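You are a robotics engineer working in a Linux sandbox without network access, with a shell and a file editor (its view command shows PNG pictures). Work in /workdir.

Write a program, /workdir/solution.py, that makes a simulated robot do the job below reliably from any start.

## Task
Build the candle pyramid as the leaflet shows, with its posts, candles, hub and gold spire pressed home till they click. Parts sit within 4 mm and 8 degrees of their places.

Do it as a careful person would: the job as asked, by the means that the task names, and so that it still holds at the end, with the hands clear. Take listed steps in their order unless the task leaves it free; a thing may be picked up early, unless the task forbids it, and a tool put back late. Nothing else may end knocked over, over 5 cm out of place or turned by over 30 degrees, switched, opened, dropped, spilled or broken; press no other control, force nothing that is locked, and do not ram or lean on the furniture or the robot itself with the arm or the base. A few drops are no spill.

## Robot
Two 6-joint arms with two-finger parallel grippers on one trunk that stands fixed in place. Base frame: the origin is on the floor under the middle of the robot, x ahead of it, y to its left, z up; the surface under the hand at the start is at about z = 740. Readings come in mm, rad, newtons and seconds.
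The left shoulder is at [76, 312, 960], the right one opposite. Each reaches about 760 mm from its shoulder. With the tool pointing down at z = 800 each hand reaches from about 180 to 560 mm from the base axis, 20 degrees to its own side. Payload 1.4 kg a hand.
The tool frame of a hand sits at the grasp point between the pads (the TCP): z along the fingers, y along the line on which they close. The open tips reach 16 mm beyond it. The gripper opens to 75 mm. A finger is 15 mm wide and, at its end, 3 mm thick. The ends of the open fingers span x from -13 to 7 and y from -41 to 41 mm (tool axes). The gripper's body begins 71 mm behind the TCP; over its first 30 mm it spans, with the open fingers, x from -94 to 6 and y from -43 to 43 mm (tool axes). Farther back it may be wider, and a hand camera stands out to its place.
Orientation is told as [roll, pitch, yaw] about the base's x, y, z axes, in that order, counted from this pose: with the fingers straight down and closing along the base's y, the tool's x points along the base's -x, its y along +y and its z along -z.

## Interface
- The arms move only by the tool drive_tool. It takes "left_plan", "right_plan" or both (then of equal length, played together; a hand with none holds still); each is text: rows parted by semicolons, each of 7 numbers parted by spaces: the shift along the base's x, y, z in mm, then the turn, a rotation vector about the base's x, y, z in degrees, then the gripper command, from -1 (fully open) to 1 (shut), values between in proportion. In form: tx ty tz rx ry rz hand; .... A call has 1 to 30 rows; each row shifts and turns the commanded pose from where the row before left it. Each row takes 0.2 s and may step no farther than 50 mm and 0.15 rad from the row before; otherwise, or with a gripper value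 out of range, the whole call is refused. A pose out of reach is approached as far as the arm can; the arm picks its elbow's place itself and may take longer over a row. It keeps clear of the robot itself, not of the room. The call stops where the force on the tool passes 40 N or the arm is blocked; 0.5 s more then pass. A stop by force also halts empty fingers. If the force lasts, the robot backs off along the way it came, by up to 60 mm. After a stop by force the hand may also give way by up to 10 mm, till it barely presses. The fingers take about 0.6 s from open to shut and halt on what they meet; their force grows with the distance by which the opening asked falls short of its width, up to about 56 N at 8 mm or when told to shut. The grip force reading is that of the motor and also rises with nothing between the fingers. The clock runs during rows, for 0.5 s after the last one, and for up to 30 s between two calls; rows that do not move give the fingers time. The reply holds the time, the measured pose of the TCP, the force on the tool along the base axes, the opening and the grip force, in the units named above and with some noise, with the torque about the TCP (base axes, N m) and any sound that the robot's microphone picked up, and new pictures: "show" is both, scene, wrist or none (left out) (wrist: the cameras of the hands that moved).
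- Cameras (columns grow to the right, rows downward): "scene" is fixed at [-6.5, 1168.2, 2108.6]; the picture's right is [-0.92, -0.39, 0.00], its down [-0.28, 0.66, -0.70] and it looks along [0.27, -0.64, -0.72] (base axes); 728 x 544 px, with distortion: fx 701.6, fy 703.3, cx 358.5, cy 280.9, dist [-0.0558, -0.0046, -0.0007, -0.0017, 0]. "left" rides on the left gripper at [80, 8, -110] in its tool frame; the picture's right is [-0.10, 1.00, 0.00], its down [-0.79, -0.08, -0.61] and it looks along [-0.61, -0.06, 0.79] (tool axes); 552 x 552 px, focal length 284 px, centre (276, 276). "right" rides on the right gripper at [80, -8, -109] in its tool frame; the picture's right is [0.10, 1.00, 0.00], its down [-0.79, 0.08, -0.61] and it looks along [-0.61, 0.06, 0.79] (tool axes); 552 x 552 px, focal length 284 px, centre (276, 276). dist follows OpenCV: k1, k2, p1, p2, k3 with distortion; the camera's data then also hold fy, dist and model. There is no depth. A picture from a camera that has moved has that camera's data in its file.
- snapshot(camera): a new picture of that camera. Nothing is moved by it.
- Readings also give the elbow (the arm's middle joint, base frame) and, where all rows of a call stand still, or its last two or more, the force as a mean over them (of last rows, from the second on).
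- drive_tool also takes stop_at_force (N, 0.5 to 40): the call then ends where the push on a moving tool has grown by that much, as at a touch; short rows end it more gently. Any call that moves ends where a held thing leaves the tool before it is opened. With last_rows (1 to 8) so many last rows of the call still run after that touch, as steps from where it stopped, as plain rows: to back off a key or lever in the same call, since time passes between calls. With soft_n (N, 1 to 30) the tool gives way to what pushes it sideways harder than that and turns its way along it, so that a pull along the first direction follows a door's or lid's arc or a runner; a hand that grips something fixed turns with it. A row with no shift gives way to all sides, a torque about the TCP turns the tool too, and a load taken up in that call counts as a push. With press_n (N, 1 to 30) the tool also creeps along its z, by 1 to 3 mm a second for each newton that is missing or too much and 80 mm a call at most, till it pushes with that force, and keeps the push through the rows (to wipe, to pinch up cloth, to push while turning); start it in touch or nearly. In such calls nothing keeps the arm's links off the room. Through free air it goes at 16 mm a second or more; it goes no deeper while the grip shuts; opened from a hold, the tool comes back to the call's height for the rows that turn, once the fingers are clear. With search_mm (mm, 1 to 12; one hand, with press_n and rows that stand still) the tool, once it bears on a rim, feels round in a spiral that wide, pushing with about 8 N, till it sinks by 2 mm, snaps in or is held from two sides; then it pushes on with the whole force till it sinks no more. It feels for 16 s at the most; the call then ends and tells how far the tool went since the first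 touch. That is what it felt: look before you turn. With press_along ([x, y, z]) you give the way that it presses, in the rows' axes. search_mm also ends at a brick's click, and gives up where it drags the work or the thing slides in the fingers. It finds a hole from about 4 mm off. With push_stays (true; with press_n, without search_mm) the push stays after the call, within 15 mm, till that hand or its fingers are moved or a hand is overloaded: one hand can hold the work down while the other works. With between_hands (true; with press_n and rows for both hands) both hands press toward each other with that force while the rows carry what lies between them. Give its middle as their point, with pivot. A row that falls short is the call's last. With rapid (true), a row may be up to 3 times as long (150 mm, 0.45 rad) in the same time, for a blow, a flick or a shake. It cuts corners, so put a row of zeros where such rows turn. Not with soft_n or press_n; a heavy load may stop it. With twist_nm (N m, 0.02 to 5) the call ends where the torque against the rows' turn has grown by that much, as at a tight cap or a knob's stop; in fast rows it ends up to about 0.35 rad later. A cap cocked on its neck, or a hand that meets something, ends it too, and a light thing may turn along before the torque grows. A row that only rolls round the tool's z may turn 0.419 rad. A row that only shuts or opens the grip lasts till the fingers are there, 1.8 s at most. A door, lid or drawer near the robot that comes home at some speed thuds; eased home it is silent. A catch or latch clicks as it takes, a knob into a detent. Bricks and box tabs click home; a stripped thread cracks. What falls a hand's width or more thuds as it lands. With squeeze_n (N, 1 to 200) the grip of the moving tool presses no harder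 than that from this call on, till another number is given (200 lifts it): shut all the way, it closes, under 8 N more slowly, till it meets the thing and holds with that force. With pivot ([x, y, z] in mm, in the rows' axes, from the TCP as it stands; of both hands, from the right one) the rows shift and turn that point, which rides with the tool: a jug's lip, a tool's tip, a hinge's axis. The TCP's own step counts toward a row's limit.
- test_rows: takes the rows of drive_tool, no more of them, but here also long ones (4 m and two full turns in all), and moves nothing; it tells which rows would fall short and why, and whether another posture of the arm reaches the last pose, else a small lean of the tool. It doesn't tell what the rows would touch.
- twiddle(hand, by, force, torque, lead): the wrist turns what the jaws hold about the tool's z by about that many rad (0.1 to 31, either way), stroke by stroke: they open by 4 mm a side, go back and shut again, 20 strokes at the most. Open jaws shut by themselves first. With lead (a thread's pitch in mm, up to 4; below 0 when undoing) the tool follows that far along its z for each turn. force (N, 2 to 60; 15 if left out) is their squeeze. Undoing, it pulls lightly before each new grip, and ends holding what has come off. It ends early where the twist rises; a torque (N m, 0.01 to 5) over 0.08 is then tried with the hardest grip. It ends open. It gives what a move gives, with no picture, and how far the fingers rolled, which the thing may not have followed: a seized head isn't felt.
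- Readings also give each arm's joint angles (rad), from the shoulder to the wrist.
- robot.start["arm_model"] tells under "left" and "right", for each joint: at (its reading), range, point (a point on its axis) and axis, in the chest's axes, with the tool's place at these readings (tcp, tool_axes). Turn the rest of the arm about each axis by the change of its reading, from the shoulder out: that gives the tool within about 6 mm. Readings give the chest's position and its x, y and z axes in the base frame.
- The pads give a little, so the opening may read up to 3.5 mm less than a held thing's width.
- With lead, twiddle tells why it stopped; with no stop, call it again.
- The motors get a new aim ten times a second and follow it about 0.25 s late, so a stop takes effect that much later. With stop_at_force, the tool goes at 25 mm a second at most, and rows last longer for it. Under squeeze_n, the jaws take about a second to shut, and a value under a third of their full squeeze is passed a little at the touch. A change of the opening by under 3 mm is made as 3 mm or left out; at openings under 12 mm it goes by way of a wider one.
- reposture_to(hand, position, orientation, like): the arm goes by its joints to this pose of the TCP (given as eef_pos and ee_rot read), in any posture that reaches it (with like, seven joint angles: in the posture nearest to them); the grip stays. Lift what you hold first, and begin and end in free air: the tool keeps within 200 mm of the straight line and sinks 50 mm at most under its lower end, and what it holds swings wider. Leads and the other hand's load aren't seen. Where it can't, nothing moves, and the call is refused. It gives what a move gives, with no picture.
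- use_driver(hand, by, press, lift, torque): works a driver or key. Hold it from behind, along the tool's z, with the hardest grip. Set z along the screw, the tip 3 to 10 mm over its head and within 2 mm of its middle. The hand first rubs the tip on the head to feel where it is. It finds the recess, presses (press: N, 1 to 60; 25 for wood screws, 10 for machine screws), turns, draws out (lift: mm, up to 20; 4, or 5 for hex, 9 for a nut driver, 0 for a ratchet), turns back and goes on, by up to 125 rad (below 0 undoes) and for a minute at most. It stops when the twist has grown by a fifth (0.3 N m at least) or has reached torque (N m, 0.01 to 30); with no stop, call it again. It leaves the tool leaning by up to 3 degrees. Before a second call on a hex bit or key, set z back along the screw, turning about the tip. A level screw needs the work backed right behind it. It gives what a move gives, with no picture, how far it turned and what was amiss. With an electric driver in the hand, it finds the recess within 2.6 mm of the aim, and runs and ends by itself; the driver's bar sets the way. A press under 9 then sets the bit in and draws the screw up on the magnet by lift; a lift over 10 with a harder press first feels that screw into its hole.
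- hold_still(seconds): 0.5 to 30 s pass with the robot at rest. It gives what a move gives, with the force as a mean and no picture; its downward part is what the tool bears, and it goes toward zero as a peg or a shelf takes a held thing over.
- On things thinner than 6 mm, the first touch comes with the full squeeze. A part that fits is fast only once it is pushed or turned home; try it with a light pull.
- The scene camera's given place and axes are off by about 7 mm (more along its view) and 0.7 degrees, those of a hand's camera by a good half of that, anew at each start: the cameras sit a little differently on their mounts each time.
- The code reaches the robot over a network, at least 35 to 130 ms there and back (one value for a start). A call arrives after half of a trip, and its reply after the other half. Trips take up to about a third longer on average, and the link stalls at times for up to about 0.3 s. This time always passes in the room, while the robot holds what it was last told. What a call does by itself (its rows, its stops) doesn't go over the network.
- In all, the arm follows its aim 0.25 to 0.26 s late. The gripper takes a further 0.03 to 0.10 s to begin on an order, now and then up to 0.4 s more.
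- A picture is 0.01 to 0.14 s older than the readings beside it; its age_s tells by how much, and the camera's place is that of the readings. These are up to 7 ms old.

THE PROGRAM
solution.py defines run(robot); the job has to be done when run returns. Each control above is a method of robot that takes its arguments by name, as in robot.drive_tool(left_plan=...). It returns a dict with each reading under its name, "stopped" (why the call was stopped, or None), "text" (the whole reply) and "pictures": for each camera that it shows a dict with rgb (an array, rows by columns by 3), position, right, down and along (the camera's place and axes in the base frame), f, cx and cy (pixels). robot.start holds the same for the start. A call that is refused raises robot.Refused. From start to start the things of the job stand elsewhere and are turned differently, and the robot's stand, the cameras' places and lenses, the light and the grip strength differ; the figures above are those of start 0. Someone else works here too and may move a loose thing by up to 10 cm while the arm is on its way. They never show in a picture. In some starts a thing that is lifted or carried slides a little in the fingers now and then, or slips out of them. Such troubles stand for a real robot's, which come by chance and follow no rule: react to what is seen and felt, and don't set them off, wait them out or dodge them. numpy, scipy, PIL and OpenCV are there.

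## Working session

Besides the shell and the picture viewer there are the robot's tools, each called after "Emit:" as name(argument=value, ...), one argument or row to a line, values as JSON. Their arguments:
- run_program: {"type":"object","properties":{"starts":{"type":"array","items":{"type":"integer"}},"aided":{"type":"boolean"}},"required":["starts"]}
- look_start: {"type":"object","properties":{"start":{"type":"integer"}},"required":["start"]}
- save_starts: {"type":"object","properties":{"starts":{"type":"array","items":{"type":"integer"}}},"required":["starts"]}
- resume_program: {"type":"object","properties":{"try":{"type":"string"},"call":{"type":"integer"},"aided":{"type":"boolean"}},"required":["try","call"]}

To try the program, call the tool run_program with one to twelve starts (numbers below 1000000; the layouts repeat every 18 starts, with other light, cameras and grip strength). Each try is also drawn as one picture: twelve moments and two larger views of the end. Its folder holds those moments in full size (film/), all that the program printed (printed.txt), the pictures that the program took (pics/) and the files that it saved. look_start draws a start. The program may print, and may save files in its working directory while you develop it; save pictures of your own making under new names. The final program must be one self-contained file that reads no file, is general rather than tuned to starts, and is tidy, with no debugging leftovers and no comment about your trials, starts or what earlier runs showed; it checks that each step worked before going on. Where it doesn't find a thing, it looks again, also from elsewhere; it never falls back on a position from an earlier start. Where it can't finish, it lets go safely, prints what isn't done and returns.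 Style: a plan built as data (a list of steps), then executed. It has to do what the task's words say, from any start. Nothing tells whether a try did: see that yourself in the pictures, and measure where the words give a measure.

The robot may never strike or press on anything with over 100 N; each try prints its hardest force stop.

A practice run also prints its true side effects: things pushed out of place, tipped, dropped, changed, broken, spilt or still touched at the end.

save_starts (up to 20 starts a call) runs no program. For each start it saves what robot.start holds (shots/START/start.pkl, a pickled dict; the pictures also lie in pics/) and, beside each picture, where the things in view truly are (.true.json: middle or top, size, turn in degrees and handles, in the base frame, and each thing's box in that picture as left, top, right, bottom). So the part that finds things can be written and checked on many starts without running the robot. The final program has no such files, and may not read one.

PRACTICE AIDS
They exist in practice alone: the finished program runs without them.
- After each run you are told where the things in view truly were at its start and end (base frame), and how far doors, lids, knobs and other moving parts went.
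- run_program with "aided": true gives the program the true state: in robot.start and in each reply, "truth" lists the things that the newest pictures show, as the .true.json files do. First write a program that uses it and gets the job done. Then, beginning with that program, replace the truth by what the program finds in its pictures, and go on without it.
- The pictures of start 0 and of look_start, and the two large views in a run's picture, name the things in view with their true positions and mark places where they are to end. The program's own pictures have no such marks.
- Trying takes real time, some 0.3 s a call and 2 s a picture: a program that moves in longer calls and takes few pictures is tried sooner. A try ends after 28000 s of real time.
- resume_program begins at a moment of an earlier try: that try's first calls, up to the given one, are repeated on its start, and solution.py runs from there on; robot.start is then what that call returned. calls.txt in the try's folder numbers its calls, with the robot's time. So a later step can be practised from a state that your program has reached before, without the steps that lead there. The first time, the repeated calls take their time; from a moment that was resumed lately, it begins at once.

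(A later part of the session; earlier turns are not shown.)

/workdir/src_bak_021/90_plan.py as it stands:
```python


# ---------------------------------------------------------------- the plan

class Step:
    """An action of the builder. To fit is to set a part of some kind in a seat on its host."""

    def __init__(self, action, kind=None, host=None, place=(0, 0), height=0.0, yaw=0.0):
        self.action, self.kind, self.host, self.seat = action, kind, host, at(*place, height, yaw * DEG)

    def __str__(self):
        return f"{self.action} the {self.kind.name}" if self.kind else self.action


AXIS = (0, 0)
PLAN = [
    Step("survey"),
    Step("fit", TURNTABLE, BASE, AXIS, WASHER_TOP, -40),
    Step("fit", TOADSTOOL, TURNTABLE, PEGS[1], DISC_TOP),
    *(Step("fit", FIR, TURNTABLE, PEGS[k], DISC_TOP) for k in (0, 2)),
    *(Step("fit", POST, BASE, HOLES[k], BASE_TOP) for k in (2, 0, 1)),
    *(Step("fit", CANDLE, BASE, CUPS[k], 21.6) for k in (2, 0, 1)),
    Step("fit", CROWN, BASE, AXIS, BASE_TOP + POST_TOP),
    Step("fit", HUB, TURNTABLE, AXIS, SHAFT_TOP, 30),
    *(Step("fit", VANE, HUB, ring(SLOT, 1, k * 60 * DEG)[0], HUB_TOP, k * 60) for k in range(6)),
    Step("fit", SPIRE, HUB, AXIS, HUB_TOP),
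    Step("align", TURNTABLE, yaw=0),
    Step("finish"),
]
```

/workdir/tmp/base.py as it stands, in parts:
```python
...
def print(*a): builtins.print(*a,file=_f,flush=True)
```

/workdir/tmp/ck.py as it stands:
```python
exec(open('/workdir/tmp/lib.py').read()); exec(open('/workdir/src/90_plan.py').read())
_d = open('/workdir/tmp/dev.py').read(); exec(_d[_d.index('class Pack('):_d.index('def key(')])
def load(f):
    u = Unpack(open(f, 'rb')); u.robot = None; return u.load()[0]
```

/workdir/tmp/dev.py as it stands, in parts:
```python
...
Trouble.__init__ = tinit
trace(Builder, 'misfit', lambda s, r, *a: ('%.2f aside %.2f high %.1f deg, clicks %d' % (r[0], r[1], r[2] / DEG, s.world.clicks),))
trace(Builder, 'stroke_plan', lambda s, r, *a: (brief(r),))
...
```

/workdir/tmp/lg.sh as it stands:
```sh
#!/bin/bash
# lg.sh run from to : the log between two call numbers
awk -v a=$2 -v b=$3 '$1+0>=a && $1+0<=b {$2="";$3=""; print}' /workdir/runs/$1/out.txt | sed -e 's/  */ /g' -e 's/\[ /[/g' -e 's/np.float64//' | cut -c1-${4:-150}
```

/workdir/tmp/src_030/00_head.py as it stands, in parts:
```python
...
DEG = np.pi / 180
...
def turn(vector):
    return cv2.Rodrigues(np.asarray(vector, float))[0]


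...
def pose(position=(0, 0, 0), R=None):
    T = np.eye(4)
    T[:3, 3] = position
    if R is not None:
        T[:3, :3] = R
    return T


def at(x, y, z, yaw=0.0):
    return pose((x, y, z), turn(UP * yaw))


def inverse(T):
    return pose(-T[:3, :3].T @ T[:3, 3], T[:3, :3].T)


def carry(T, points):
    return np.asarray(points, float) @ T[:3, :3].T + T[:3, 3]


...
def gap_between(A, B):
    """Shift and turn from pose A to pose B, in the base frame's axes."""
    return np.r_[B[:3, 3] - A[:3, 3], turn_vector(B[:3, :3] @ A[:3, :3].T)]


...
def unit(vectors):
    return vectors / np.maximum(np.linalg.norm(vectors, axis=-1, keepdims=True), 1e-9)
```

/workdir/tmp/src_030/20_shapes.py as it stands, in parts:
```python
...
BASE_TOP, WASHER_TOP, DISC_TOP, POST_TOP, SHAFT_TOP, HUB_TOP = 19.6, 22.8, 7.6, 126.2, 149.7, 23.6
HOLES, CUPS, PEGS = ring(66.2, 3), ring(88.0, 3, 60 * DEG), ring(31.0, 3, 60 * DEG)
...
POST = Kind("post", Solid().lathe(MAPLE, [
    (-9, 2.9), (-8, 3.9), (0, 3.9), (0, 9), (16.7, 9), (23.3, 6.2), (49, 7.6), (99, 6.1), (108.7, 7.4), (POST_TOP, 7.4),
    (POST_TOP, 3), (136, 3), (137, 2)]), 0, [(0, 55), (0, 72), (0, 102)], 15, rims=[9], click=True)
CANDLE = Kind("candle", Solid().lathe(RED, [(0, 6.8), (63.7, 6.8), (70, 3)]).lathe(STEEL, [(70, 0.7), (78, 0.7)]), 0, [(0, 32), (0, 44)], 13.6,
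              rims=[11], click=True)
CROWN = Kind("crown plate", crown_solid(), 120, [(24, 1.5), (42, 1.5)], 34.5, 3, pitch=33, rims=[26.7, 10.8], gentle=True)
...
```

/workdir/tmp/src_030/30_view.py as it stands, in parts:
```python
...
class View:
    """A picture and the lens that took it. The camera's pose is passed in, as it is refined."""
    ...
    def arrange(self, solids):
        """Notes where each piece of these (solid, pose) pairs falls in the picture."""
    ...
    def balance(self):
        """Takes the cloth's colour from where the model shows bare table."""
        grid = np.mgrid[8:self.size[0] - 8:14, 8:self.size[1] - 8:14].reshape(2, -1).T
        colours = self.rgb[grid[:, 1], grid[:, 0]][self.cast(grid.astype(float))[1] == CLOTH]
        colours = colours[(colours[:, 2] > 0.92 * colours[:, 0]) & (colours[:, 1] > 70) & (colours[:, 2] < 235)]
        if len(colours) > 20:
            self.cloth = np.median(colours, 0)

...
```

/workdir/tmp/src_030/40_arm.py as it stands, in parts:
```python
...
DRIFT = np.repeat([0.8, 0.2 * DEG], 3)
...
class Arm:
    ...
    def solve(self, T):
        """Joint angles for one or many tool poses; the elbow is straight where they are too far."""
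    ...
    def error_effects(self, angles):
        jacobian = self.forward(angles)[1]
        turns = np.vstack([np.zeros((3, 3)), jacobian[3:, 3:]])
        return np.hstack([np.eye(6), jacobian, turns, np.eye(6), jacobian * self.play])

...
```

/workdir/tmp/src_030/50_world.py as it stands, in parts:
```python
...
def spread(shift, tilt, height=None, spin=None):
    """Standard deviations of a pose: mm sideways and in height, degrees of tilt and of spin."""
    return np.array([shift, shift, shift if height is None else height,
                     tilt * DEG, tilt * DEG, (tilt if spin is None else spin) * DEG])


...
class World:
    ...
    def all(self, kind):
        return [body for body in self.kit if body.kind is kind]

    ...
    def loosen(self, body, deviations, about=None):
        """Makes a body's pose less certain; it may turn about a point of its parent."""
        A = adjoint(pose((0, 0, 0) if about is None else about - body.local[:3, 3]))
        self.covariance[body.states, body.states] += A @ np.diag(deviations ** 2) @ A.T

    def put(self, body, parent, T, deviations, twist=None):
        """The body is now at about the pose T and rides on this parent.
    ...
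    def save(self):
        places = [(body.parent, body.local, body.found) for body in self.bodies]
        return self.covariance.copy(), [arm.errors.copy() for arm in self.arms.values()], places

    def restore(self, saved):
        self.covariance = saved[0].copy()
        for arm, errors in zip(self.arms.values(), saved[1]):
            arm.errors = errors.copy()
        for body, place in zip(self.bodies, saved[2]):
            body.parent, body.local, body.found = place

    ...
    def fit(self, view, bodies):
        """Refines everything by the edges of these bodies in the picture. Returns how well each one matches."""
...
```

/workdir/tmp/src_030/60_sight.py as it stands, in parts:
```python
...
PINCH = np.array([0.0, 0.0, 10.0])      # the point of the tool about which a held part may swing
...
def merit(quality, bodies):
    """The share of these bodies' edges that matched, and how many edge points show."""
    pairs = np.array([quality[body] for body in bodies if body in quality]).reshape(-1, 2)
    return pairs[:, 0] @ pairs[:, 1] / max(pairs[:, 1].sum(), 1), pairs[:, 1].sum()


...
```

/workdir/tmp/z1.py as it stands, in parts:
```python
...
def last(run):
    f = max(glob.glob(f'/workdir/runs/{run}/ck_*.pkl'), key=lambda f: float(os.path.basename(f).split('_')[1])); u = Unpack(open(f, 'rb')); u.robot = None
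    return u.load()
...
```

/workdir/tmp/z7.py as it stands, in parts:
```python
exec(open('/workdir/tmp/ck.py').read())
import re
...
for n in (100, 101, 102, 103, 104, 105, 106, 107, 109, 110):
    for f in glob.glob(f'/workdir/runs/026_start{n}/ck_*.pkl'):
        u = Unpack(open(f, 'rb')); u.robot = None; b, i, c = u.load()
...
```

View /workdir/tmp/a.png

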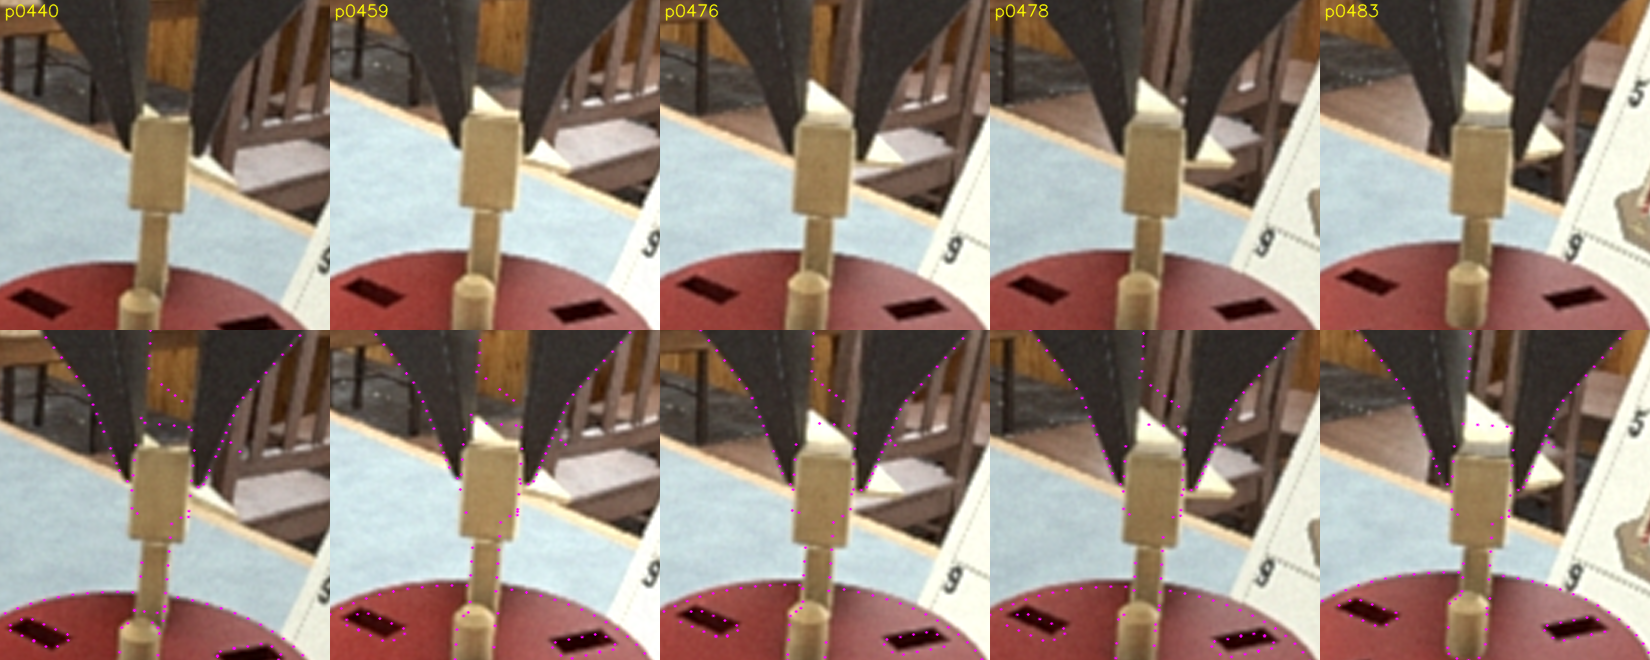

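```bash
cd /workdir; ls -d runs/022*; for d in runs/022*; do grep -n "pop" $d/out.txt | head; done; cat tmp/lib.py
```

```text
runs/022_start3
42:403  697  101   !! heard: pop, pop
72:421  721  169   !! heard: pop
82:429  734  198   !! heard: pop
92:433  739  226   !! heard: pop
99:440  750  244   !! heard: pop
import pickle,sys,time,os,json,glob
for f in sorted(glob.glob('/workdir/src/[0-8]*.py')): exec(compile(open(f).read(),f,'exec'))
np.set_printoptions(linewidth=220,suppress=True,precision=2)
NAMES={'pyramid base':BASE,'turntable':TURNTABLE,'little fir':FIR,'little toadstool':TOADSTOOL,'crown plate':CROWN,'fan vane':VANE,'turned post':POST,'red candle':CANDLE,'fan hub':HUB}
def shot(k):
    d=pickle.load(open(f'/workdir/shots/{k}/start.pkl','rb')); d['truth']=[t for c in ('scene','left','right') for t in json.load(open(f'/workdir/shots/{k}/pics/000_{c}.true.json'))['things']]; return d
def draw(v,bodies,sc=2,flip=True):
    im=cv2.resize(v.rgb.astype('u1')[:,:,::-1],None,fx=sc,fy=sc,interpolation=cv2.INTER_CUBIC)
    for b in bodies:
        s,T=b if isinstance(b,tuple) else (b.solid,b.pose())
        for p in v.outline(s,T)[1]:
            q=((p+.5)*sc-.5)*16; cv2.circle(im,tuple(int(x) for x in q),int(6*min(sc,2)),(255,0,255),-1,cv2.LINE_AA,4)
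    return im[::-1,::-1].copy() if flip else im
```

```bash
cd /workdir; tmp/lg.sh 022_start3 400 445 150 | head -70
```

```text
400 line <457.8 -20.3 934.1 p36 h36> err [-3.15 -1.47 0.12] F [-2.7 -2.5 1.5]
400 moved 7 3.5810880321080636 F -3.6477791166012437
401 line <458.6 -19.7 934.1 p36 h36> err [-2.61 -4.23 -0.29] F [-2.7 -2. 1.9]
401 moved 8 3.4263189217263075 F -3.359220085985017
402 line <460.3 -18.6 934.1 p36 h36> err [-5.11 -3.23 0.11] F [-3.8 -3.1 2. ]
402 moved 10 3.9614242789261653 F -4.892376753293353
403 !! heard: pop, pop
403 line <461.9 -17.4 934.1 p36 h36> err [-6.18 -3.67 -0.08] F [-4.5 -2.9 0.7]
403 moved 12 4.8314119374345506 F -5.348615650107632
404 !! heard: snap, snap
404 line <457.0 -20.9 934.1 p36 h36> err [-1.72 -2.83 0.36] F [1.2 1.8 1.9]
404 moved 6 2.960435244822913 F 2.0188053828940205
405 line <454.6 -22.6 934.1 p36 h36> err [-1.41 -0.03 0.33] F [1.9 0.8 0.4]
405 moved 3 1.8298169334537422 F 2.0133498307223365
406 line <452.1 -24.3 934.1 p36 h36> err [1.55 -0.75 0.4 ] F [1.7 2.1 -0.3]
406 moved 0 0.8323158939847985 F 2.600271164878592
407 line <450.5 -25.5 934.1 p36 h36> err [1.05 1.56 0.28] F [1.7 1.6 -0.5]
407 moved -2 -0.23966670521302785 F 2.311712134262365
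408 line <452.1 -24.3 934.1 p36 h36> err [0.56 -1.1 -0.21] F [-0.8 -0.5 -1.2]
408 moved 0 -0.17468487548321945 F -0.9418876123999631
409 push 0.0 F [-1. -0.2 -1.6] gap 57.1
410 grip 64.60 gap 64.1 F [-1.25 -0.68 -0.45]
411 line <452.9 -25.3 979.9 p36 h36> err [0.24 -0.64 0.1 ] F [-0.3 -0.7 -1.2]
412 best_spin 0
412 look right hub 0.83/162 base 0.86/48
413 travel right <421.6 -80.6 953.3 p35 h35> [1.87 0.26 0.38] q3 1.76
414 line <421.6 -80.6 921.3 p35 h35> err [0.38 -0.5 0.3 ] F [0.9 -0.6 0.7]
416 line <420.7 -81.1 909.0 p34 h35> err [2.92 1.37 2.92] F [0.3 -0.1 1.1]
417 push 3 F [0.1 0.8 4.9] gap 0.0
417 at [1.71 0.68 -2.07]
418 push 7 F [0.8 -0.7 8.7] gap 0.0
418 at [1.14 0.79 -3.03]
419 push 12 F [-0.6 -1. 13.9] gap 0.0
419 at [0.98 0.24 -4.61]
420 push 16 F [-2.1 -1.3 18.8] gap 0.0
420 at [0.57 -0.81 -5.52]
421 !! heard: pop
421 push 20 F [-1.4 -2. 20. ] gap 0.0
421 at [-1.51 -2.44 -10.72]
422 push 0.0 F [-1.6 -0.8 2.4] gap 0.0
423 !! heard: snap
423 line <424.9 -80.3 951.2 p35 h35> err [0.65 0.22 2.03] F [0.2 -0.2 -0.3]
424 look right base 0.82/104
425 travel right <520.1 -21.8 953.5 p35 h35> [-0.32 -0.52 2.85] q3 1.08
426 line <520.1 -21.8 921.5 p35 h35> err [-1.41 -0.06 -0.31] F [0.2 -0.8 0.5]
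428 line <520.0 -22.2 911.8 p34 h35> err [1.28 1.08 1.03] F [0.5 -0.2 1.3]
429 !! heard: pop
429 push 3 F [0. 0.7 3.3] gap 0.0
429 at [0.8 -0.11 -2.55]
430 push 7 F [-0.9 -0.3 8.4] gap 0.0
430 at [0.36 -0.64 -3.98]
431 push 12 F [0.5 1.2 11.7] gap 0.0
431 at [0.3 -0.17 -5.99]
432 !! heard: snap
432 push 16 F [-1.5 -1.2 16.3] gap 0.0
432 at [-0.46 -0.02 -7.99]
433 !! heard: pop
433 push 0.0 F [-1.5 -1.1 1.5] gap 0.0
434 line <522.0 -19.8 951.0 p35 h35> err [0.6 -0.08 0.08] F [0.7 -0.4 -0.7]
435 look right base 0.86/14
436 travel right <420.2 33.5 953.8 p35 h45> [-0.94 -0.78 0.95] q3 1.41
437 line <420.2 33.5 921.8 p35 h45> err [-0.38 1.08 -0.64] F [0.3 -0.6 0.6]
439 line <420.2 33.4 911.2 p35 h45> err [1.49 1.37 1.95] F [0.2 0.5 0.7]
440 !! heard: pop
440 push 3 F [1.3 -0.2 5.1] gap 0.0
440 at [1.7 0.62 -1.96]
441 push 7 F [0.7 -0.7 8. ] gap 0.0
441 at [1.49 1.1 -3.25]
442 push 12 F [-0.9 -1.3 14.7] gap 0.0
442 at [1.68 0.47 -4.72]
```

```bash
cd /workdir; for d in runs/030_start2{00,02,04,05,06,07,08,09,10,11}; do echo "== $d"; awk '/=== STEP/{on=($0 ~ /hub|spire/); if(on)print $NF} on && /sink|push|relax|heard|misfit .* clicks/ && !/misfit [0-9][0-9]/ {if($4=="sink")s=1; $1="";$2="";$3=""; print; next} on&&s&&/ line /&&/OFF/{$1="";$2="";$3="";print} /let_go/{s=0}' $d/out.txt | sed -e 's/  */ /g' -e 's/\[ /[/g' -e 's/line <[0-9. -]*\(p[0-9]*\) h[0-9-]*> err \[[^]]*\]/\1/' -e 's/gap [0-9.]* //' -e 's/!! heard: //' -e 's/ tilt.*//' -e 's/sink -1//' -e 's/misfit//' -e 's/ aside//;s/ high//;s/, clicks//' | tr '\n' '|' | sed -e 's/|spire/\nspire/' | cut -c1-620; echo; done
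```

```text
== runs/030_start200
hub| | p36 F [-0.3 0. 2.4] OFF [2.07 -0.07 3.29]| p37 F [-2.4 -1.8 5.3] OFF [2.87 -0.39 2.75]| p38 F [-1. -1.4 3.8] OFF [2.79 -0.12 2.75]| push 7 F [-1.2 -0.4 9.3] OFF [0.99 -0.69 0.62]| push 12 F [-1.3 -0.8 14.3] OFF [0.34 -1.77 -1.11]| snap| push 16 F [-2. -1.1 19. ] OFF [-0.92 -3.38 -3.41]| relax F [-0.2 0.6 -1.4] OFF [-1.04 -2.76 1.05]|  1.80 1.51 1.0 deg 7
spire| | p44 F [0.5 0.1 2. ] OFF [1.21 -0.18 2.07]| p45 F [1.8 0.9 2.4] OFF [1.81 0.08 3.1 ]| p45 F [0.7 0. 1. ] OFF [2.25 -0.34 2.92]| push 7 F [-0.5 -0.5 7.6] OFF [1.28 -1.82 -0.39]| snap| push 12 F [-1.3 0.5 14. ] OFF [1.71 -2.97 -2.96]| relax F [-0.3 -0.2 0.6] OFF [3.57 -1.68 1.11]|  1.53 -1.41 4.4 deg 8|

== runs/030_start202
hub| | p37 F [-0.4 0.5 -0.8] OFF [-1.06 0.07 2.74]| p37 F [0.4 -0.3 3.3] OFF [1.48 0.07 2.68]| p38 F [-1.3 -0.1 4.8] OFF [2.3 0.27 2.38]| push 7 F [-2. -1.7 8.7] OFF [1.26 0.93 0.39]| push 12 F [-1.6 -1. 14.4] OFF [1.05 0.17 -1.2 ]| snap| push 16 F [-1.1 -0.6 17.6] OFF [-0.96 0.66 -3.81]| relax F [0.6 0.7 1.9] OFF [2.62 0.09 1.25]|  0.68 0.15 3.6 deg 4
spire| | p45 F [0.1 -1.2 2.1] OFF [0.52 0.29 1.48]| push 7 F [-0.4 -0.1 9. ] OFF [1.2 -0.5 -0.93]| snap| push 12 F [-1.4 0. 13.3] OFF [0.23 -0.11 -3.62]| relax F [-1.2 -0.5 -0.7] OFF [2.45 0.16 0.49]|  1.44 -0.99 1.0 deg 5|

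== runs/030_start204
hub| | p37 F [0.1 -1. 1. ] OFF [-0.53 0.68 2.57]| p37 F [-0.8 -1.4 3.6] OFF [0.45 0.62 2.69]| p37 F [-0.9 -0.8 5.5] OFF [1.28 0.72 2.43]| push 7 F [-0.4 -0.5 9.6] OFF [-0.31 0.91 0.71]| push 12 F [-2.3 -1.7 15.5] OFF [-0.44 1. -1.03]| snap| push 16 F [-1.1 -0.8 18.7] OFF [-1.41 1.07 -2.96]| relax F [-1.2 -0.3 -0.9] OFF [-0.05 0.24 0.82]|  0.78 0.56 0.6 deg 7
spire| | p36 F [0.5 -0.9 0.7] OFF [0.89 -0.08 2.48]| p36 F [1.8 0. 1.3] OFF [2.5 0.15 3.04]| p37 F [1. -0.1 2.1] OFF [3.47 0.27 2.99]| push 7 F [-0.8 -0.4 8.4] OFF [2.16 -0.52 0.76]| snap| push 12 F [-0.4 -0.2 14. ] OFF [1.92 -1.03 -1.35]| relax F [0.9 0.6 -0.4] OFF [0.15 -0.72 1.71]|  1.19 0.33 2.4 deg 8|

== runs/030_start205
hub| | p32 F [-0.3 -0.9 3.7] OFF [0. 0.98 3.24]| p33 F [-0.6 -0.9 5. ] OFF [0.45 0.98 3.1 ]| p33 F [-1.4 -1.8 6.6] OFF [0.56 0.8 3.1 ]| push 7 F [-1.8 0.7 9.5] OFF [-1.86 -0.89 0.81]| push 12 F [-1.9 -0.5 14.6] OFF [-3.13 -0.62 -0.66]| push 16 F [-1.3 -0.9 17.4] OFF [-4.01 -0.4 -2.23]| snap| push 20 F [-1.9 -0.9 19.6] OFF [-6.06 -0.58 -5.2 ]| relax F [-1.5 0. 1.1] OFF [-2.15 -0.49 1.76]|  2.12 1.96 0.7 deg 7
spire| | p46 F [0.5 -0.5 2.7] OFF [1.25 -0.48 2.38]| p46 F [1. -0.1 3.2] OFF [1.88 -0.58 3.18]| p47 F [-0.1 -0.6 2.8] OFF [2. -0.94 2.97]| push 7 F [-1.4 -0.9 7.7] OFF [0.2 -2.21 -1.01]| push 12 F [0. -0.2 14.5] OFF [-0.51 -3.06 -2.91]| snap| push 16 F [-1.9 -0.8 16.4] OFF [-0.19 -2.19 -5.63]| relax F [-0.8 -1. 0.3] OFF [3.44 -2.11 0.56]|  1.80 -0.94 4.6 deg 8|

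== runs/030_start206
hub| | p36 F [0. -1. 1.1] OFF [0.53 0.37 3.24]| p37 F [-0.4 -0.7 3.4] OFF [1.27 0.13 3.43]| p37 F [-0.7 -1.2 6.4] OFF [1.72 -0.04 3.42]| push 7 F [-1.4 -0.5 9.5] OFF [0.15 -0.15 1.68]| push 12 F [-1.5 -0.1 14. ] OFF [-1.28 -0.45 -0.37]| snap| push 16 F [-0.9 -1.4 18.4] OFF [-2.15 0.31 -2.48]| relax F [0. -0.1 0.2] OFF [-2.61 -0.99 1.37]|  1.76 1.93 1.2 deg 7
spire| | p43 F [-1. -1.4 1.8] OFF [1.83 0.38 2.58]| p44 F [1.7 -0.4 0.8] OFF [2.28 0.09 3. ]| p44 F [-0.6 -0.1 4.3] OFF [2.52 0.18 2.81]| push 7 F [-0.9 -1.1 9. ] OFF [1.83 -1.16 0.4 ]| snap| push 12 F [-0.1 -1.1 13.8] OFF [1.51 -1.12 -2.21]| relax F [-1.7 -0.9 -1.4] OFF [3.2 -0.38 1.07]|  1.99 -1.17 2.8 deg 8|

== runs/030_start207
hub| | p37 F [-0.4 -0.8 -0.1] OFF [-1.08 0.62 2.88]| p37 F [0.4 -1.3 3. ] OFF [1.23 0.35 2.65]| p37 F [-0.3 -1.9 5.2] OFF [2.04 0.48 2.68]| push 7 F [-2.5 -1.7 8.5] OFF [0.41 -0.46 0.75]| push 12 F [-0.5 -0.1 14. ] OFF [0.04 -1.13 -0.85]| snap| push 16 F [-0.5 -1.1 19.9] OFF [-1.84 -0.86 -2.88]| relax F [-1.3 -0.5 0.4] OFF [-1.49 -1.07 0.81]|  1.97 1.04 0.8 deg 7|

== runs/030_start208
hub| | p37 F [0. 0. 0.3] OFF [-0.98 0.79 4.65]| p37 F [0.6 -0.6 3.5] OFF [1.62 0.87 3.31]| p37 F [-0.6 -0.7 5.2] OFF [2.02 1. 3.15]| p37 F [-0.4 -0.8 6. ] OFF [2.25 0.66 3.09]| push 7 F [-2.1 -1.9 9.5] OFF [0.64 -0.51 -0.54]| push 12 F [-1.4 -0.4 15.5] OFF [0.57 -0.22 -2.36]| snap| push 16 F [-0.6 -0.3 18. ] OFF [-1.6 -0.63 -5.46]| relax F [-1.8 -1.3 -1.3] OFF [1.02 -1.28 0.6 ]|  0.47 0.37 0.5 deg 7
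spire| | p51 F [-0.3 -0.4 2.2] OFF [0.36 0.4 0.9 ]| push 7 F [-0.3 0. 8.3] OFF [-0.36 -0.35 -2.1 ]| push 12 F [0.1 -0.2 13.3] OFF [-1.01 -0.85 -4.63]| snap| push 16 F [-0.5 -1.1 16.6] OFF [-0.62 -1.5 -7.86]| relax F [-0.7 -0.5 0.4] OFF [2.47 -0.57 -0.65]|  1.68 -1.99 1.1 deg 8|

== runs/030_start209
hub| | p37 F [-0.5 0.3 0.3] OFF [1.51 0.68 2.81]| p37 F [2. 1.2 1.9] OFF [2.42 0.56 3.23]| p37 F [0.9 -0.4 1.1] OFF [2.64 0.46 3.02]| push 7 F [-1. 0.2 8.1] OFF [-0.33 0.98 0.38]| push 12 F [-1.1 -0.1 13.1] OFF [-0.9 0.29 -1.08]| push 16 F [-3.7 -3.1 17.9] OFF [-0.38 -0.93 -2.71]| snap| push 20 F [-2.6 -2.4 20.3] OFF [-1.1 -0.83 -3.66]| relax F [-1.3 -0.8 -0.2] OFF [2.75 -2.07 0.71]|  0.89 -0.32 0.7 deg 7
spire| | p47 F [1. -0.6 1.5] OFF [1.89 -0.11 2.78]| p47 F [1.2 0.8 1.3] OFF [2.01 0.12 3.3 ]| p48 F [-0.1 -1.4 3.1] OFF [3.26 0.03 2.88]| push 7 F [-1. -0.5 8.3] OFF [2.03 -0.63 -0.02]| push 12 F [-1.3 -1.4 14.7] OFF [1.77 -0.38 -2.09]| snap, pop, pop| push 16 F [-1.9 -1. 17.8] OFF [2.2 -0. -4.42]| pop| push 20 F [-2.4 -1.4 16.7] OFF [3.18 0.65 -4.45]| snap| push 25 F [-4.3 -1.9 17.6] OFF [4.18 1.46 -4.76]| push 30 F [-3.6 -2.3 18.6] OFF [4.98 1.32 -4.89]| relax F [-0.1 0. 0.4] OFF [6.73 2.32 0.91]|  4.89 -1.54 3.8 deg 6| relax F [0.4 -0.3 -0.2]|  3.99 -1.01 4.8 deg 6| relax F [2.2 1.8 -0.3] OFF [-2.15 -0.03 25.6

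== runs/030_start210
hub| | p37 F [0.3 -0.4 0.4] OFF [1.13 0.07 4.38]| p36 F [0.2 -0.9 4.5] OFF [1.71 0.87 3.28]| p37 F [-1.4 -1.9 4.6] OFF [1.79 0.82 3.18]| push 7 F [-1.4 -0.7 8.2] OFF [0.28 0.15 1.4 ]| push 12 F [-2.3 -1.7 13. ] OFF [0.23 -0.55 -0.01]| snap| push 16 F [-2. -0.2 18. ] OFF [-1.29 -0.99 -2.06]| relax F [-1. -1.2 -0.3] OFF [1.53 0.03 1.81]|  0.30 0.51 0.4 deg 7|

== runs/030_start211
hub| | p36 F [-0.4 -0.2 2. ] OFF [0.01 0.55 2.64]| p37 F [0.4 -0.4 6.3] OFF [1.11 0.49 2.53]| p37 F [-0.3 -0.7 4.5] OFF [1.38 0.59 2.62]| push 7 F [-1.2 -0.7 8.5] OFF [0.5 0.34 0.71]| push 12 F [-0.1 -0.9 14.3] OFF [-0.94 0.17 -1.25]| push 16 F [-2.6 -1.7 18.3] OFF [-1.33 -0.34 -3.32]| snap| push 20 F [-1.8 -0.5 19.8] OFF [-2.74 -0.23 -5.12]| relax F [0.6 0.6 1. ] OFF [0.56 -1.64 0.77]|  0.83 0.50 0.2 deg 7
spire| | p45 F [-0.5 -0.9 2.2] OFF [0.68 0.39 2.2 ]| p45 F [0.5 -0.1 0.4] OFF [1.06 0.58 3.1 ]| p46 F [1.9 0.3 1.3] OFF [1.44 0.06 3.1 ]| push 7 F [0.6 0.8 9.7] OFF [0.79 -0.9 -0.02]| push 12 F [-1.8 -0.7 12.7] OFF [0.23 -1.97 -1.76]| snap| push 16 F [-2.2 -0.4 16.3] OFF [-0.67 -0.79 -4.79]| relax F [-0.8 -1.3 0.8] OFF [2.4 -0.46 1.13]|  1.59 -0.48 2.2 deg 8|
```

```bash
cd /workdir; cat > tmp/rep.py <<'E'
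# rebuilds a world and a view from a run's picture dump: replay(run, call)
exec(open('/workdir/tmp/ck.py').read())
_cache = {}
def replay(run, call):
    d = f'/workdir/runs/{run}'
    if run not in _cache: _cache[run] = sorted(glob.glob(d + '/ck_*.pkl'), key=os.path.getmtime)[0]
    b = load(_cache[run]); w = b.world
    rgb, name, cam, tool, gap, parts, _ = pickle.load(open(f'{d}/p{call:04d}.pkl', 'rb'))
    arm = w.arms[name]; arm.read = tool; arm.errors[:] = 0; arm.angles = arm.solve(tool); arm.effects = arm.error_effects(arm.angles)
    arm.camera.local = inverse(tool) @ cam; arm.gap = gap
    for s, f in zip((1, -1), arm.fingers): f.local = at(0, s * gap / 2, 0)
    w.covariance[:] = 0; w.covariance[arm.states.start:arm.states.start + 6, arm.states.start:arm.states.start + 6] = np.diag(DRIFT ** 2)
    left = list(w.kit)
    for body in left: body.found = False; body.parent = None
    for n, T, q, held in parts:
        body = next(x for x in left if x.kind.name == n); left.remove(body)
        w.put(body, arm if held else None, T, spread(0.4, 1) if held else spread(0.3, 0.2))
        if held: arm.load = body
    v = View(dict(rgb=rgb, f=283.8, cx=276, cy=276, position=cam[:3, 3], right=cam[:3, 0], down=cam[:3, 1], along=cam[:3, 2])); v.arm = arm
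    w.arrange(v); v.balance()
    return b, w, arm, v
def looks(run, pattern):
    return [int(l.split()[0]) for l in open(f'/workdir/runs/{run}/out.txt') if all(p in l for p in pattern.split(','))]
E
cat > tmp/z9.py <<'E'
exec(open('/workdir/tmp/rep.py').read())
def search(run, call):
    b, w, arm, v = replay(run, call); body = arm.load; saved = w.save(); L = body.local; out = []
    for swing in (0, 7, -7, 14, -14, 21, -21):
        body.local = pose(PINCH, turn((0, swing * DEG, 0))) @ pose(-PINCH) @ L
        w.loosen(body, spread(1, 2))
        for _ in range(1): q = w.fit(v, [body])
        g = gap_between(L, body.local)
        out.append('%+3d>%+5.1f %.2f/%d' % (swing, g[4] / DEG, *merit(q, [body]))); w.restore(saved)
    print(run[-3:], call, ' | '.join(out))
for c in (430, 432, 440, 459, 476): search('030_start210', c)
for run in ('030_start207', '030_start202', '030_start209'):
    L = looks(run, 'look,hand [,vane 0.,hub 0.,OFF')
    for c in [c for c in L if c - 2 not in L and c - 3 not in L][:6]: search(run, c)
E
time python tmp/z9.py
```

```text
210 430  +0> -0.1 0.54/36 |  +7> +6.2 0.73/28 |  -7>-10.2 0.63/41 | +14>+14.9 0.51/38 | -14>-13.5 0.64/41 | +21>+24.3 0.47/52 | -21>-22.4 0.60/39
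210 432  +0> -0.0 0.62/40 |  +7> +6.5 0.57/30 |  -7> -6.0 0.68/38 | +14>+14.3 0.57/38 | -14>-15.5 0.62/42 | +21>+23.3 0.57/55 | -21>-19.0 0.63/39
210 440  +0> +0.6 0.63/36 |  +7> +4.8 0.73/21 |  -7>-10.4 0.60/32 | +14>+15.1 0.62/37 | -14>-14.0 0.62/33 | +21>+18.4 0.57/31 | -21>-21.7 0.59/35
210 459  +0> -1.7 0.58/34 |  +7> +7.4 0.61/30 |  -7> -6.9 0.67/31 | +14>+12.8 0.58/36 | -14>-12.6 0.65/38 | +21>+18.3 0.55/31 | -21>-20.7 0.62/33
210 476  +0> -0.1 0.54/24 |  +7> +7.3 0.54/27 |  -7> -8.8 0.62/34 | +14>+15.5 0.56/33 | -14>-15.6 0.67/34 | +21>+20.5 0.55/39 | -21>-22.2 0.65/31
207 452  +0> -0.2 0.85/22 |  +7>+10.8 0.69/33 |  -7> -2.5 0.76/32 | +14>+11.7 0.73/52 | -14>-14.3 0.64/40 | +21>+13.1 0.73/49 | -21>-17.6 0.60/37
207 496  +0> -0.4 0.86/22 |  +7> +8.7 0.71/36 |  -7> -0.8 0.66/69 | +14>+10.9 0.68/37 | -14>-13.3 0.62/43 | +21> +9.8 0.73/54 | -21>-16.7 0.60/39
207 544  +0> -0.2 0.66/49 |  +7> +9.8 0.72/33 |  -7> -3.1 0.68/53 | +14> +9.6 0.71/50 | -14>-11.6 0.65/32 | +21>+12.6 0.73/33 | -21>-17.6 0.71/42
207 587  +0> -0.7 0.67/39 |  +7> +8.3 0.55/40 |  -7> -8.7 0.59/53 | +14>+15.8 0.46/37 | -14>-13.2 0.66/55 | +21>+20.5 0.38/37 | -21>-22.3 0.63/44
207 618  +0> +1.4 0.80/27 |  +7> +6.8 0.70/31 |  -7> -8.4 0.63/35 | +14>+12.9 0.63/39 | -14>-13.9 0.68/31 | +21>+16.5 0.69/37 | -21>-21.4 0.60/33
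202 459  +0> -0.2 0.69/43 |  +7> +3.8 0.73/50 |  -7>-11.4 0.70/37 | +14>+15.5 0.73/33 | -14>-11.9 0.65/42 | +21>+16.4 0.68/38 | -21>-18.6 0.61/36
202 507  +0> -0.8 0.76/43 |  +7> +1.1 0.77/31 |  -7> -7.6 0.69/36 | +14>+14.6 0.67/38 | -14>-13.0 0.69/33 | +21>+15.7 0.72/60 | -21>-20.5 0.61/40
202 544  +0> +0.1 0.74/32 |  +7> +8.2 0.63/36 |  -7> -7.7 0.67/38 | +14>+14.4 0.65/38 | -14>-12.9 0.68/33 | +21>+21.7 0.52/57 | -21>-19.0 0.66/39
202 580  +0> -0.0 0.78/24 |  +7> +2.5 0.72/28 |  -7> -6.5 0.70/36 | +14>+13.6 0.66/32 | -14>-13.0 0.72/36 | +21>+20.2 0.58/51 | -21>-18.0 0.69/36
202 642  +0> -0.6 0.73/44 |  +7> +1.6 0.75/32 |  -7> -8.2 0.72/55 | +14>+16.5 0.67/45 | -14>-14.9 0.66/37 | +21>+19.1 0.62/48 | -21>-18.6 0.55/34
202 697  +0> +1.1 0.75/26 |  +7> +2.9 0.69/30 |  -7> -7.8 0.66/38 | +14>+13.1 0.61/32 | -14>-15.8 0.66/34 | +21>+20.0 0.63/59 | -21>-19.1 0.65/37
209 448  +0> -0.7 0.75/40 |  +7> +8.8 0.75/31 |  -7> -8.7 0.70/39 | +14>+18.7 0.60/36 | -14>-13.8 0.73/49 | +21>+19.2 0.69/38 | -21>-17.6 0.71/40
209 516  +0> -0.7 0.82/36 |  +7> +6.8 0.74/31 |  -7> -5.5 0.72/34 | +14>+15.7 0.66/35 | -14>-14.5 0.70/36 | +21>+19.0 0.64/40 | -21>-20.3 0.66/37
209 555  +0> -0.4 0.80/37 |  +7> +6.8 0.80/28 |  -7> -7.0 0.65/35 | +14>+15.0 0.73/33 | -14>-13.0 0.72/40 | +21>+16.5 0.68/35 | -21>-19.1 0.62/43
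209 590  +0> -0.2 0.76/42 |  +7> +6.1 0.75/32 |  -7> -4.0 0.70/42 | +14>+14.6 0.74/37 | -14>-13.5 0.68/39 | +21>+16.5 0.67/35 | -21>-21.5 0.68/35
209 622  +0> -1.9 0.76/40 |  +7> +4.9 0.70/30 |  -7> -8.0 0.63/35 | +14>+12.8 0.69/34 | -14>-15.8 0.70/45 | +21>+23.3 0.55/57 | -21>-20.3 0.66/35
209 659  +0> -1.1 0.80/33 |  +7> +6.5 0.76/30 |  -7> -7.0 0.70/37 | +14>+16.5 0.56/35 | -14>-15.7 0.71/42 | +21>+19.4 0.62/47 | -21>-19.0 0.68/37
real	0m4.338s
user	0m6.813s
sys	0m0.063s
```

```bash
cd /workdir; for d in runs/030_start2{00,02,04,05,06,07,08,09,10,11}; do echo "== $d"; awk '/=== STEP/{on=($0 ~ /crown/)} on && /seating/{s=1} on&&s&&/OFF|enter|heard|misfit|TROUBLE/{$1="";$2="";$3="";print} /let_go/{if(on&&s)print "LETGO"}' $d/out.txt | sed -e 's/  */ /g' -e 's/\[ /[/g' -e 's/line <[0-9. -]*\(p[0-9]*\) h[0-9-]*> err \[[^]]*\] F \[[^]]*\] OFF/L/' -e 's/look.*OFF/S/' -e 's/!! heard: //' -e 's/ tilt / t/' -e 's/hand \[\([0-9.-]*\) *[0-9.-]* *\([0-9.-]*\) *\]/h\1,\2/' -e 's/\([0-9]\.[0-9]\)[0-9]/\1/g' -e 's/enter \([0-9.]*\).*/E\1/' | tr '\n' '|' | cut -c1-900; echo; done
```

```text
== runs/030_start200
 S [-2.2 0.1 57.5 ] t0.5 h26.4,4.5| E26.7| S [0.4 -2.5 30.6] t0.2 h26.3,4.7| S [-0.0 0.0 28.5] t0.5 h26.2,4.7| L [1.4 -0.1 23.8 ] t0.3| L [2.2 -0.2 17.2] t0.3| L [2.9 0.0 14.4] t0.6| E10.8| S [-2.7 1.6 10.0] t4.9 h34.3,7.6| S [0.0 1.1 15.4] t1.9 h34.6,8.0| S [-0.1 0.8 14.5] t0.4 h34.8,8.3| pop / stopped in row 5 (right hand): the held thing left the tool; the commanded pose is now the measured one| TROUBLE the right arm stopped short| snap| relax F [0.9 0.4 -0.1] OFF [2. 1.3 6.6] t0.9| misfit 1.1 aside -1.0 high 0.6 deg, clicks 6|LETGO| relax F [-0.1 -1. -0.7] OFF [-0.6 0.4 -0.8 ] t0.3| misfit 1.1 aside -1.2 high 0.2 deg, clicks 6|

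== runs/030_start202
 S [-1.0 2.0 53.9 ] t0.4 h25.1,3.3| E26.7| S [2.0 -3.4 38.4 ] t11.1 h25.5,-0.8| S [-1.1 0.9 27.2] t0.4 h25.5,-0.8| S [-1.6 0.8 29.6] t0.3 h25.6,-0.8| L [-1.4 0.7 22.8] t0.3| L [-1.4 0.9 17.5] t0.4| L [-1.4 1.2 12.6] t0.4| E10.8| S [-0.2 0.4 12.3] t0.3 h25.7,-0.8| pop| L [0.5 0.8 8.2] t0.2| L [0.5 0.8 4.8] t0.2| pop, pop| L [3.2 0.4 3.0] t0.5| L [5.4 0.5 3.4] t1.2| L [7.2 -0.5 4.3] t1.9| push 3 F [-2.9 -1.5 4.7] gap 35.4 OFF [6.7 -0.4 3.8] t1.7|LETGO| snap / stopped in row 3 (right hand): the held thing left the tool; the commanded pose is now the measured one| TROUBLE the right arm stopped short| relax F [0. 0.8 -0.6] OFF [9.4 -2.9 8.6] t2.7| TROUBLE the crown plate does not show where it should| misfit 2.0 aside -0.0 high 0.9 deg, clicks 4| pop|LETGO| relax F [-0.5 -0.5 -0.6] OFF [-0.6 1.0 0.0] t0.6| misfit 1.5 aside 0.0 high 0.9 deg, clicks 3|

== runs/030_start204
 S [-0.2 1.9 53.0] t0.5 h26.9,3.2| E26.7| S [-1.2 -1.7 30.8] t0.2 h26.9,3.3| S [-1.3 0.0 29.7] t0.2 h26.9,3.3| L [-1.3 0.2 22.9] t0.1| L [-1.9 0.2 16.8] t0.2| L [-1.7 0.1 12.8] t0.1| E10.8| S [-0.1 -0.3 14.4] t0.3 h26.9,3.3| L [-0.4 -0.0 10.2] t0.1| S [-1.1 0.2 13.6 ] t0.4 h26.9,3.3| L [-1.7 0.3 6.5] t0.4| L [-2. 0.4 1.5] t0.4| L [-2.3 0.6 -0.5] t0.4|LETGO| relax F [0. -0.4 -0.6] OFF [-1.3 0.3 -0.2 ] t0.3| misfit 1.7 aside -0.6 high 0.4 deg, clicks 6|

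== runs/030_start205
 S [-2.4 1.7 54.5] t0.5 h25.9,3.2| E26.7| S [-0.2 -2.5 29.4] t0.1 h25.9,3.3| S [-0.2 -1.0 28.1] t0.4 h25.9,3.3| S [-1.3 -0.9 27.2] t0.3 h25.9,3.2| L [-1.5 -0.8 23.3] t0.2| L [-1.6 -0.3 17.2] t0.2| L [-1.7 -0.6 12.2] t0.3| E10.8| S [-1.2 0.0 13.5 ] t0.3 h25.9,3.2| L [-1.3 -0.0 6.5] t0.1| L [-1.8 0. 1.1] t0.1|LETGO| relax F [0.1 0.3 -0.4] OFF [-1.6 -0.7 1.7] t0.1| misfit 2.5 aside 0.0 high 0.2 deg, clicks 6|

== runs/030_start206
 S [-2.0 1.8 53.5] t0.4 h25.0,3.| E26.7| S [-0.5 -0.2 29.4] t0.1 h25.0,3.0| L [-0.6 -0.0 22.7] t0.1| L [-0.5 0.4 16.4] t0.2| L [-0.3 0.4 13.2] t0.1| E10.8| S [-0.3 -0.4 12.3] t0.1 h25.0,3.0| pop, pop| L [-0.4 -0.3 8.5 ] t0.1| snap, snap| L [-1.0 -0.2 2.4] t0.1| L [-0.6 0.0 -0.3] t0.2|LETGO| relax F [-1.3 -0.8 -1.6] OFF [-0.6 0.0 0.0] t0.2| misfit 1.0 aside -0.0 high 0.1 deg, clicks 6|

== runs/030_start207
 S [-1.4 2.2 51.1] t0.2 h40.0,-7.7| E26.7| S [-0.2 -0.2 30.2] t0.2 h40.0,-7.6| L [2.9 -0.1 26.3] t1.0| S [-0.6 -0.4 30.1] t1.0 h39.7,-7.9| L [2.5 0.1 26.3 ] t0.6| S [-1.2 0.0 29.5] t0.5 h39.6,-8.0| L [-1.5 0.3 22.9] t0.5| L [-1.4 0.5 18.4] t0.4| L [-1.1 0.7 14.8] t0.4| E10.8| S [-0.6 -0.1 14.2] t0.2 h39.6,-8.1| L [-0.2 0.1 9.2] t0.5| S [-0.2 -0.7 14.6] t0.2 h39.7,-8.1| pop| L [0.8 -0.6 10.3] t0.3| snap| S [-0.9 -0.4 14.0] t0.9 h39.5,-8.4| S [0. 0.2 15.0] t0.2 h39.5,-8.5| L [-0.1 0.2 8.3] t0.3| L [-0.4 0.7 3.4] t0.2| L [-0.2 0.7 -0.3] t0.3|LETGO| relax F [-0.3 0.1 -0.5] OFF [-0.0 0.0 -0.0] t0.2| misfit 0.8 aside -0.7 high 0.4 deg, clicks 6|

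== runs/030_start208
 S [-0.4 -3.3 51.0] t0.1 h23.7,0.8| E26.7| S [0.1 3.3 31.3] t0.6 h23.7,0.9| S [-0.5 1.5 29.6] t0.2 h23.7,0.9| S [-1.5 0.2 28.9] t0.4 h23.7,0.9| L [-2.5 -0.1 20.9] t0.5| L [-3.1 -0.3 13.6] t0.4| E10.8| S [-0.4 -0.3 14.4] t0.2 h23.8,0.9| L [-0.0 -0.4 10.1] t0.1| S [0.2 1.0 14.8 ] t0.5 h23.8,0.9| pop| L [0.6 0.3 9.5] t0.4| snap| S [-1.1 0.5 12.6 ] t1.6 h23.8,0.7| L [-1.4 0.0 6.8] t1.5| L [-1.2 -0.2 2.4] t1.4| L [-0.3 0.0 1.2] t1.1|LETGO| relax F [-1.3 0.5 -1.5] OFF [-0.3 0.7 1.4] t1.2| misfit 1.0 aside -0.0 high 0.2 deg, clicks 6|

== runs/030_start209
 S [1.4 -0.5 48.4] t0.6 h25.7,3.6| E26.7| S [0.4 -1.8 27.2] t0.4 h25.6,3.6| S [0.8 0.8 29.2] t0.3 h25.6,3.7| S [-1.3 0.2 30.0] t0.1 h25.7,3.7| L [-1.9 0.8 22.6] t0.0| L [-1.7 0.8 18.0] t0.0| L [-1.8 1.2 14.7] t0.0| E10.8| S [-0.0 1.2 14.9] t0.3 h25.7,3.7| S [-0.5 -1.1 15.7] t0.3 h25.6,3.8| S [-0.1 1.4 15.4] t0.3 h25.6,3.8| S [-0.5 -0.2 15.1 ] t0.3 h25.7,3.8| L [0.4 1.1 10.0] t0.3| S [0.5 0.6 13.4] t0.3 h25.7,3.8| L [1.0 0.5 10.2] t0.2| S [-0.7 0.5 11.9] t0.2 h25.7,3.8| L [-1.0 0.7 5.8] t0.1| L [-0.5 0.9 0.8] t0.3|LETGO| relax F [0.2 0.2 -0.3] OFF [-0.5 -0.3 1.0] t0.3| misfit 1.3 aside -0.1 high 0.1 deg, clicks 6|

== runs/030_start210
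 S [-2.6 3.2 52.1] t0.5 h26.2,3.4| E26.7| S [0.3 -2.3 30.5] t0.2 h26.2,3.6| S [0.4 0.2 29.9] t0.2 h26.2,3.6| L [3.6 0.3 27.0] t0.8| S [0.0 1.5 30.1] t0.8 h26.2,3.5| S [-0.6 0.3 29.6] t0.1 h26.2,3.5| L [-0.0 0.9 22.7] t0.1| L [0.3 0.8 17.0] t0.0| L [0.4 1.1 13.4] t0.2| E10.8| S [-0.3 1.0 13.4] t0.1 h26.3,3.5| S [0.4 0.9 14.4] t0.2 h26.3,3.5| S [-0.1 0.2 14.8] t0.1 h26.4,3.4| pop, pop| L [-0.0 0.5 7.2] t0.1| snap, snap| L [-0.1 0.8 2.3] t0.1| L [-0.2 0.7 0.0] t0.1|LETGO| relax F [-1.8 -0.7 -0.4] OFF [-0.2 0.2 0.7 ] t0.2| misfit 1.0 aside -0.4 high 0.2 deg, clicks 6|

== runs/030_start211
 S [-0.2 1.7 52.2] t0.5 h25.4,4.1| E26.7| S [2.8 -3.4 38.3] t6.6 h25.3,1.9| S [-1.0 0.8 29.2] t1.5 h25.3,1.7| L [-1.8 0.6 22.1] t1.5| L [-1.9 0.8 17.0] t1.3| L [-1.6 0.6 13.0] t1.3| E10.8| S [-1.8 -0.4 11.8] t0.3 h25.4,1.6| S [-1.6 0.4 12.5 ] t0.4 h25.5,1.5| S [-1.0 0.1 13.0] t0.2 h25.6,1.5| L [-0.6 0.3 7.3] t0.2| L [-0.8 0.2 2. ] t0.2| L [-0.3 0.3 0.1] t0.2|LETGO| relax F [-0.2 -0.1 -0.5] OFF [-0.1 -0.3 0.4] t0.2| misfit 1.0 aside -0.6 high 0.7 deg, clicks 6|
```

```bash
cd /workdir; cat > tmp/z10.py <<'E'
exec(open('/workdir/tmp/rep.py').read())
def tie(run, call, tight):
    b, w, arm, v = replay(run, call); base = b.base; crown = w.all(CROWN)[0]; B = base.pose()
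    w.loosen(base, spread(2, 0, 0, 1)); s = arm.states.start; w.covariance[s:s+6, s:s+6] += np.diag(spread(1.5, 0.5) ** 2)
    for kind, seats in ((POST, [at(*h, BASE_TOP) for h in HOLES]), (CANDLE, [at(*c, 21.6) for c in CUPS])):
        for p in w.all(kind):
            S = min(seats, key=lambda S: np.linalg.norm((B @ S - p.pose())[:3, 3])); w.put(p, base, B @ S, tight)
    w.put(b.rotor, base, b.rotor.pose(), spread(0.4, 0.7))
    w.put(crown, base, crown.pose(), spread(2, 1.5))
    w.fit(v, w.parts); q = w.fit(v, w.parts)
    o = unit(base.pose()[:2, 3] - arm.foot); R = np.array([[o[0], o[1]], [-o[1], o[0]]])
    g = crown.pose()[:3, 3] - base.pose()[:3, 3]
    top = carry(b.rotor.pose(), (0, 0, 130)) - base.pose()[:3, 3]
    return np.r_[R @ g[:2], g[2] - BASE_TOP - POST_TOP, R @ top[:2], q[crown][0]]
for n in (204, 205, 206, 207, 208, 209, 210, 211):
    run = f'030_start{n}'; L = open(f'runs/{run}/out.txt').read().split('\n')
    i = next(i for i, l in enumerate(L) if 'before step 13' in l); c = int(L[i - 2].split()[0])
    print(n, c, tie(run, c, spread(0.4, 0.7, 0.4, 2)), tie(run, c, spread(0.1, 0.05)))
E
python tmp/z10.py
```

```text
204 385 [-1.38 -0.09 -0.66 -0.42 -0.37  0.75] [-1.11 -0.41 -0.4  -0.42 -0.57  0.75]
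205 420 [-1.96 -0.19 -0.59 -0.65  0.03  0.8 ] [-1.86 -0.39 -0.29 -0.34 -0.25  0.79]
206 378 [-0.72 -0.6  -0.54 -0.69 -0.23  0.79] [-0.6  -0.68 -0.3  -0.46 -0.35  0.77]
207 390 [-0.59  0.28 -1.43 -2.01  0.68  0.84] [-0.55  0.27 -1.45 -2.    0.69  0.83]
208 382 [-0.56 -0.3  -0.69 -0.92 -0.56  0.68] [ 0.13  0.04 -0.79 -0.6  -0.27  0.7 ]
209 399 [-0.98 -0.13 -0.53 -0.56 -0.1   0.76] [-0.95 -0.43 -0.51 -0.53 -0.39  0.77]
210 386 [-0.39  0.23 -0.62 -0.86 -0.23  0.78] [-0.28 -0.06 -0.43 -0.66 -0.52  0.78]
211 400 [-0.56 -0.1  -0.83  0.02  0.    0.72] [ 0.07 -0.04 -0.52  0.74 -0.33  0.72]
```

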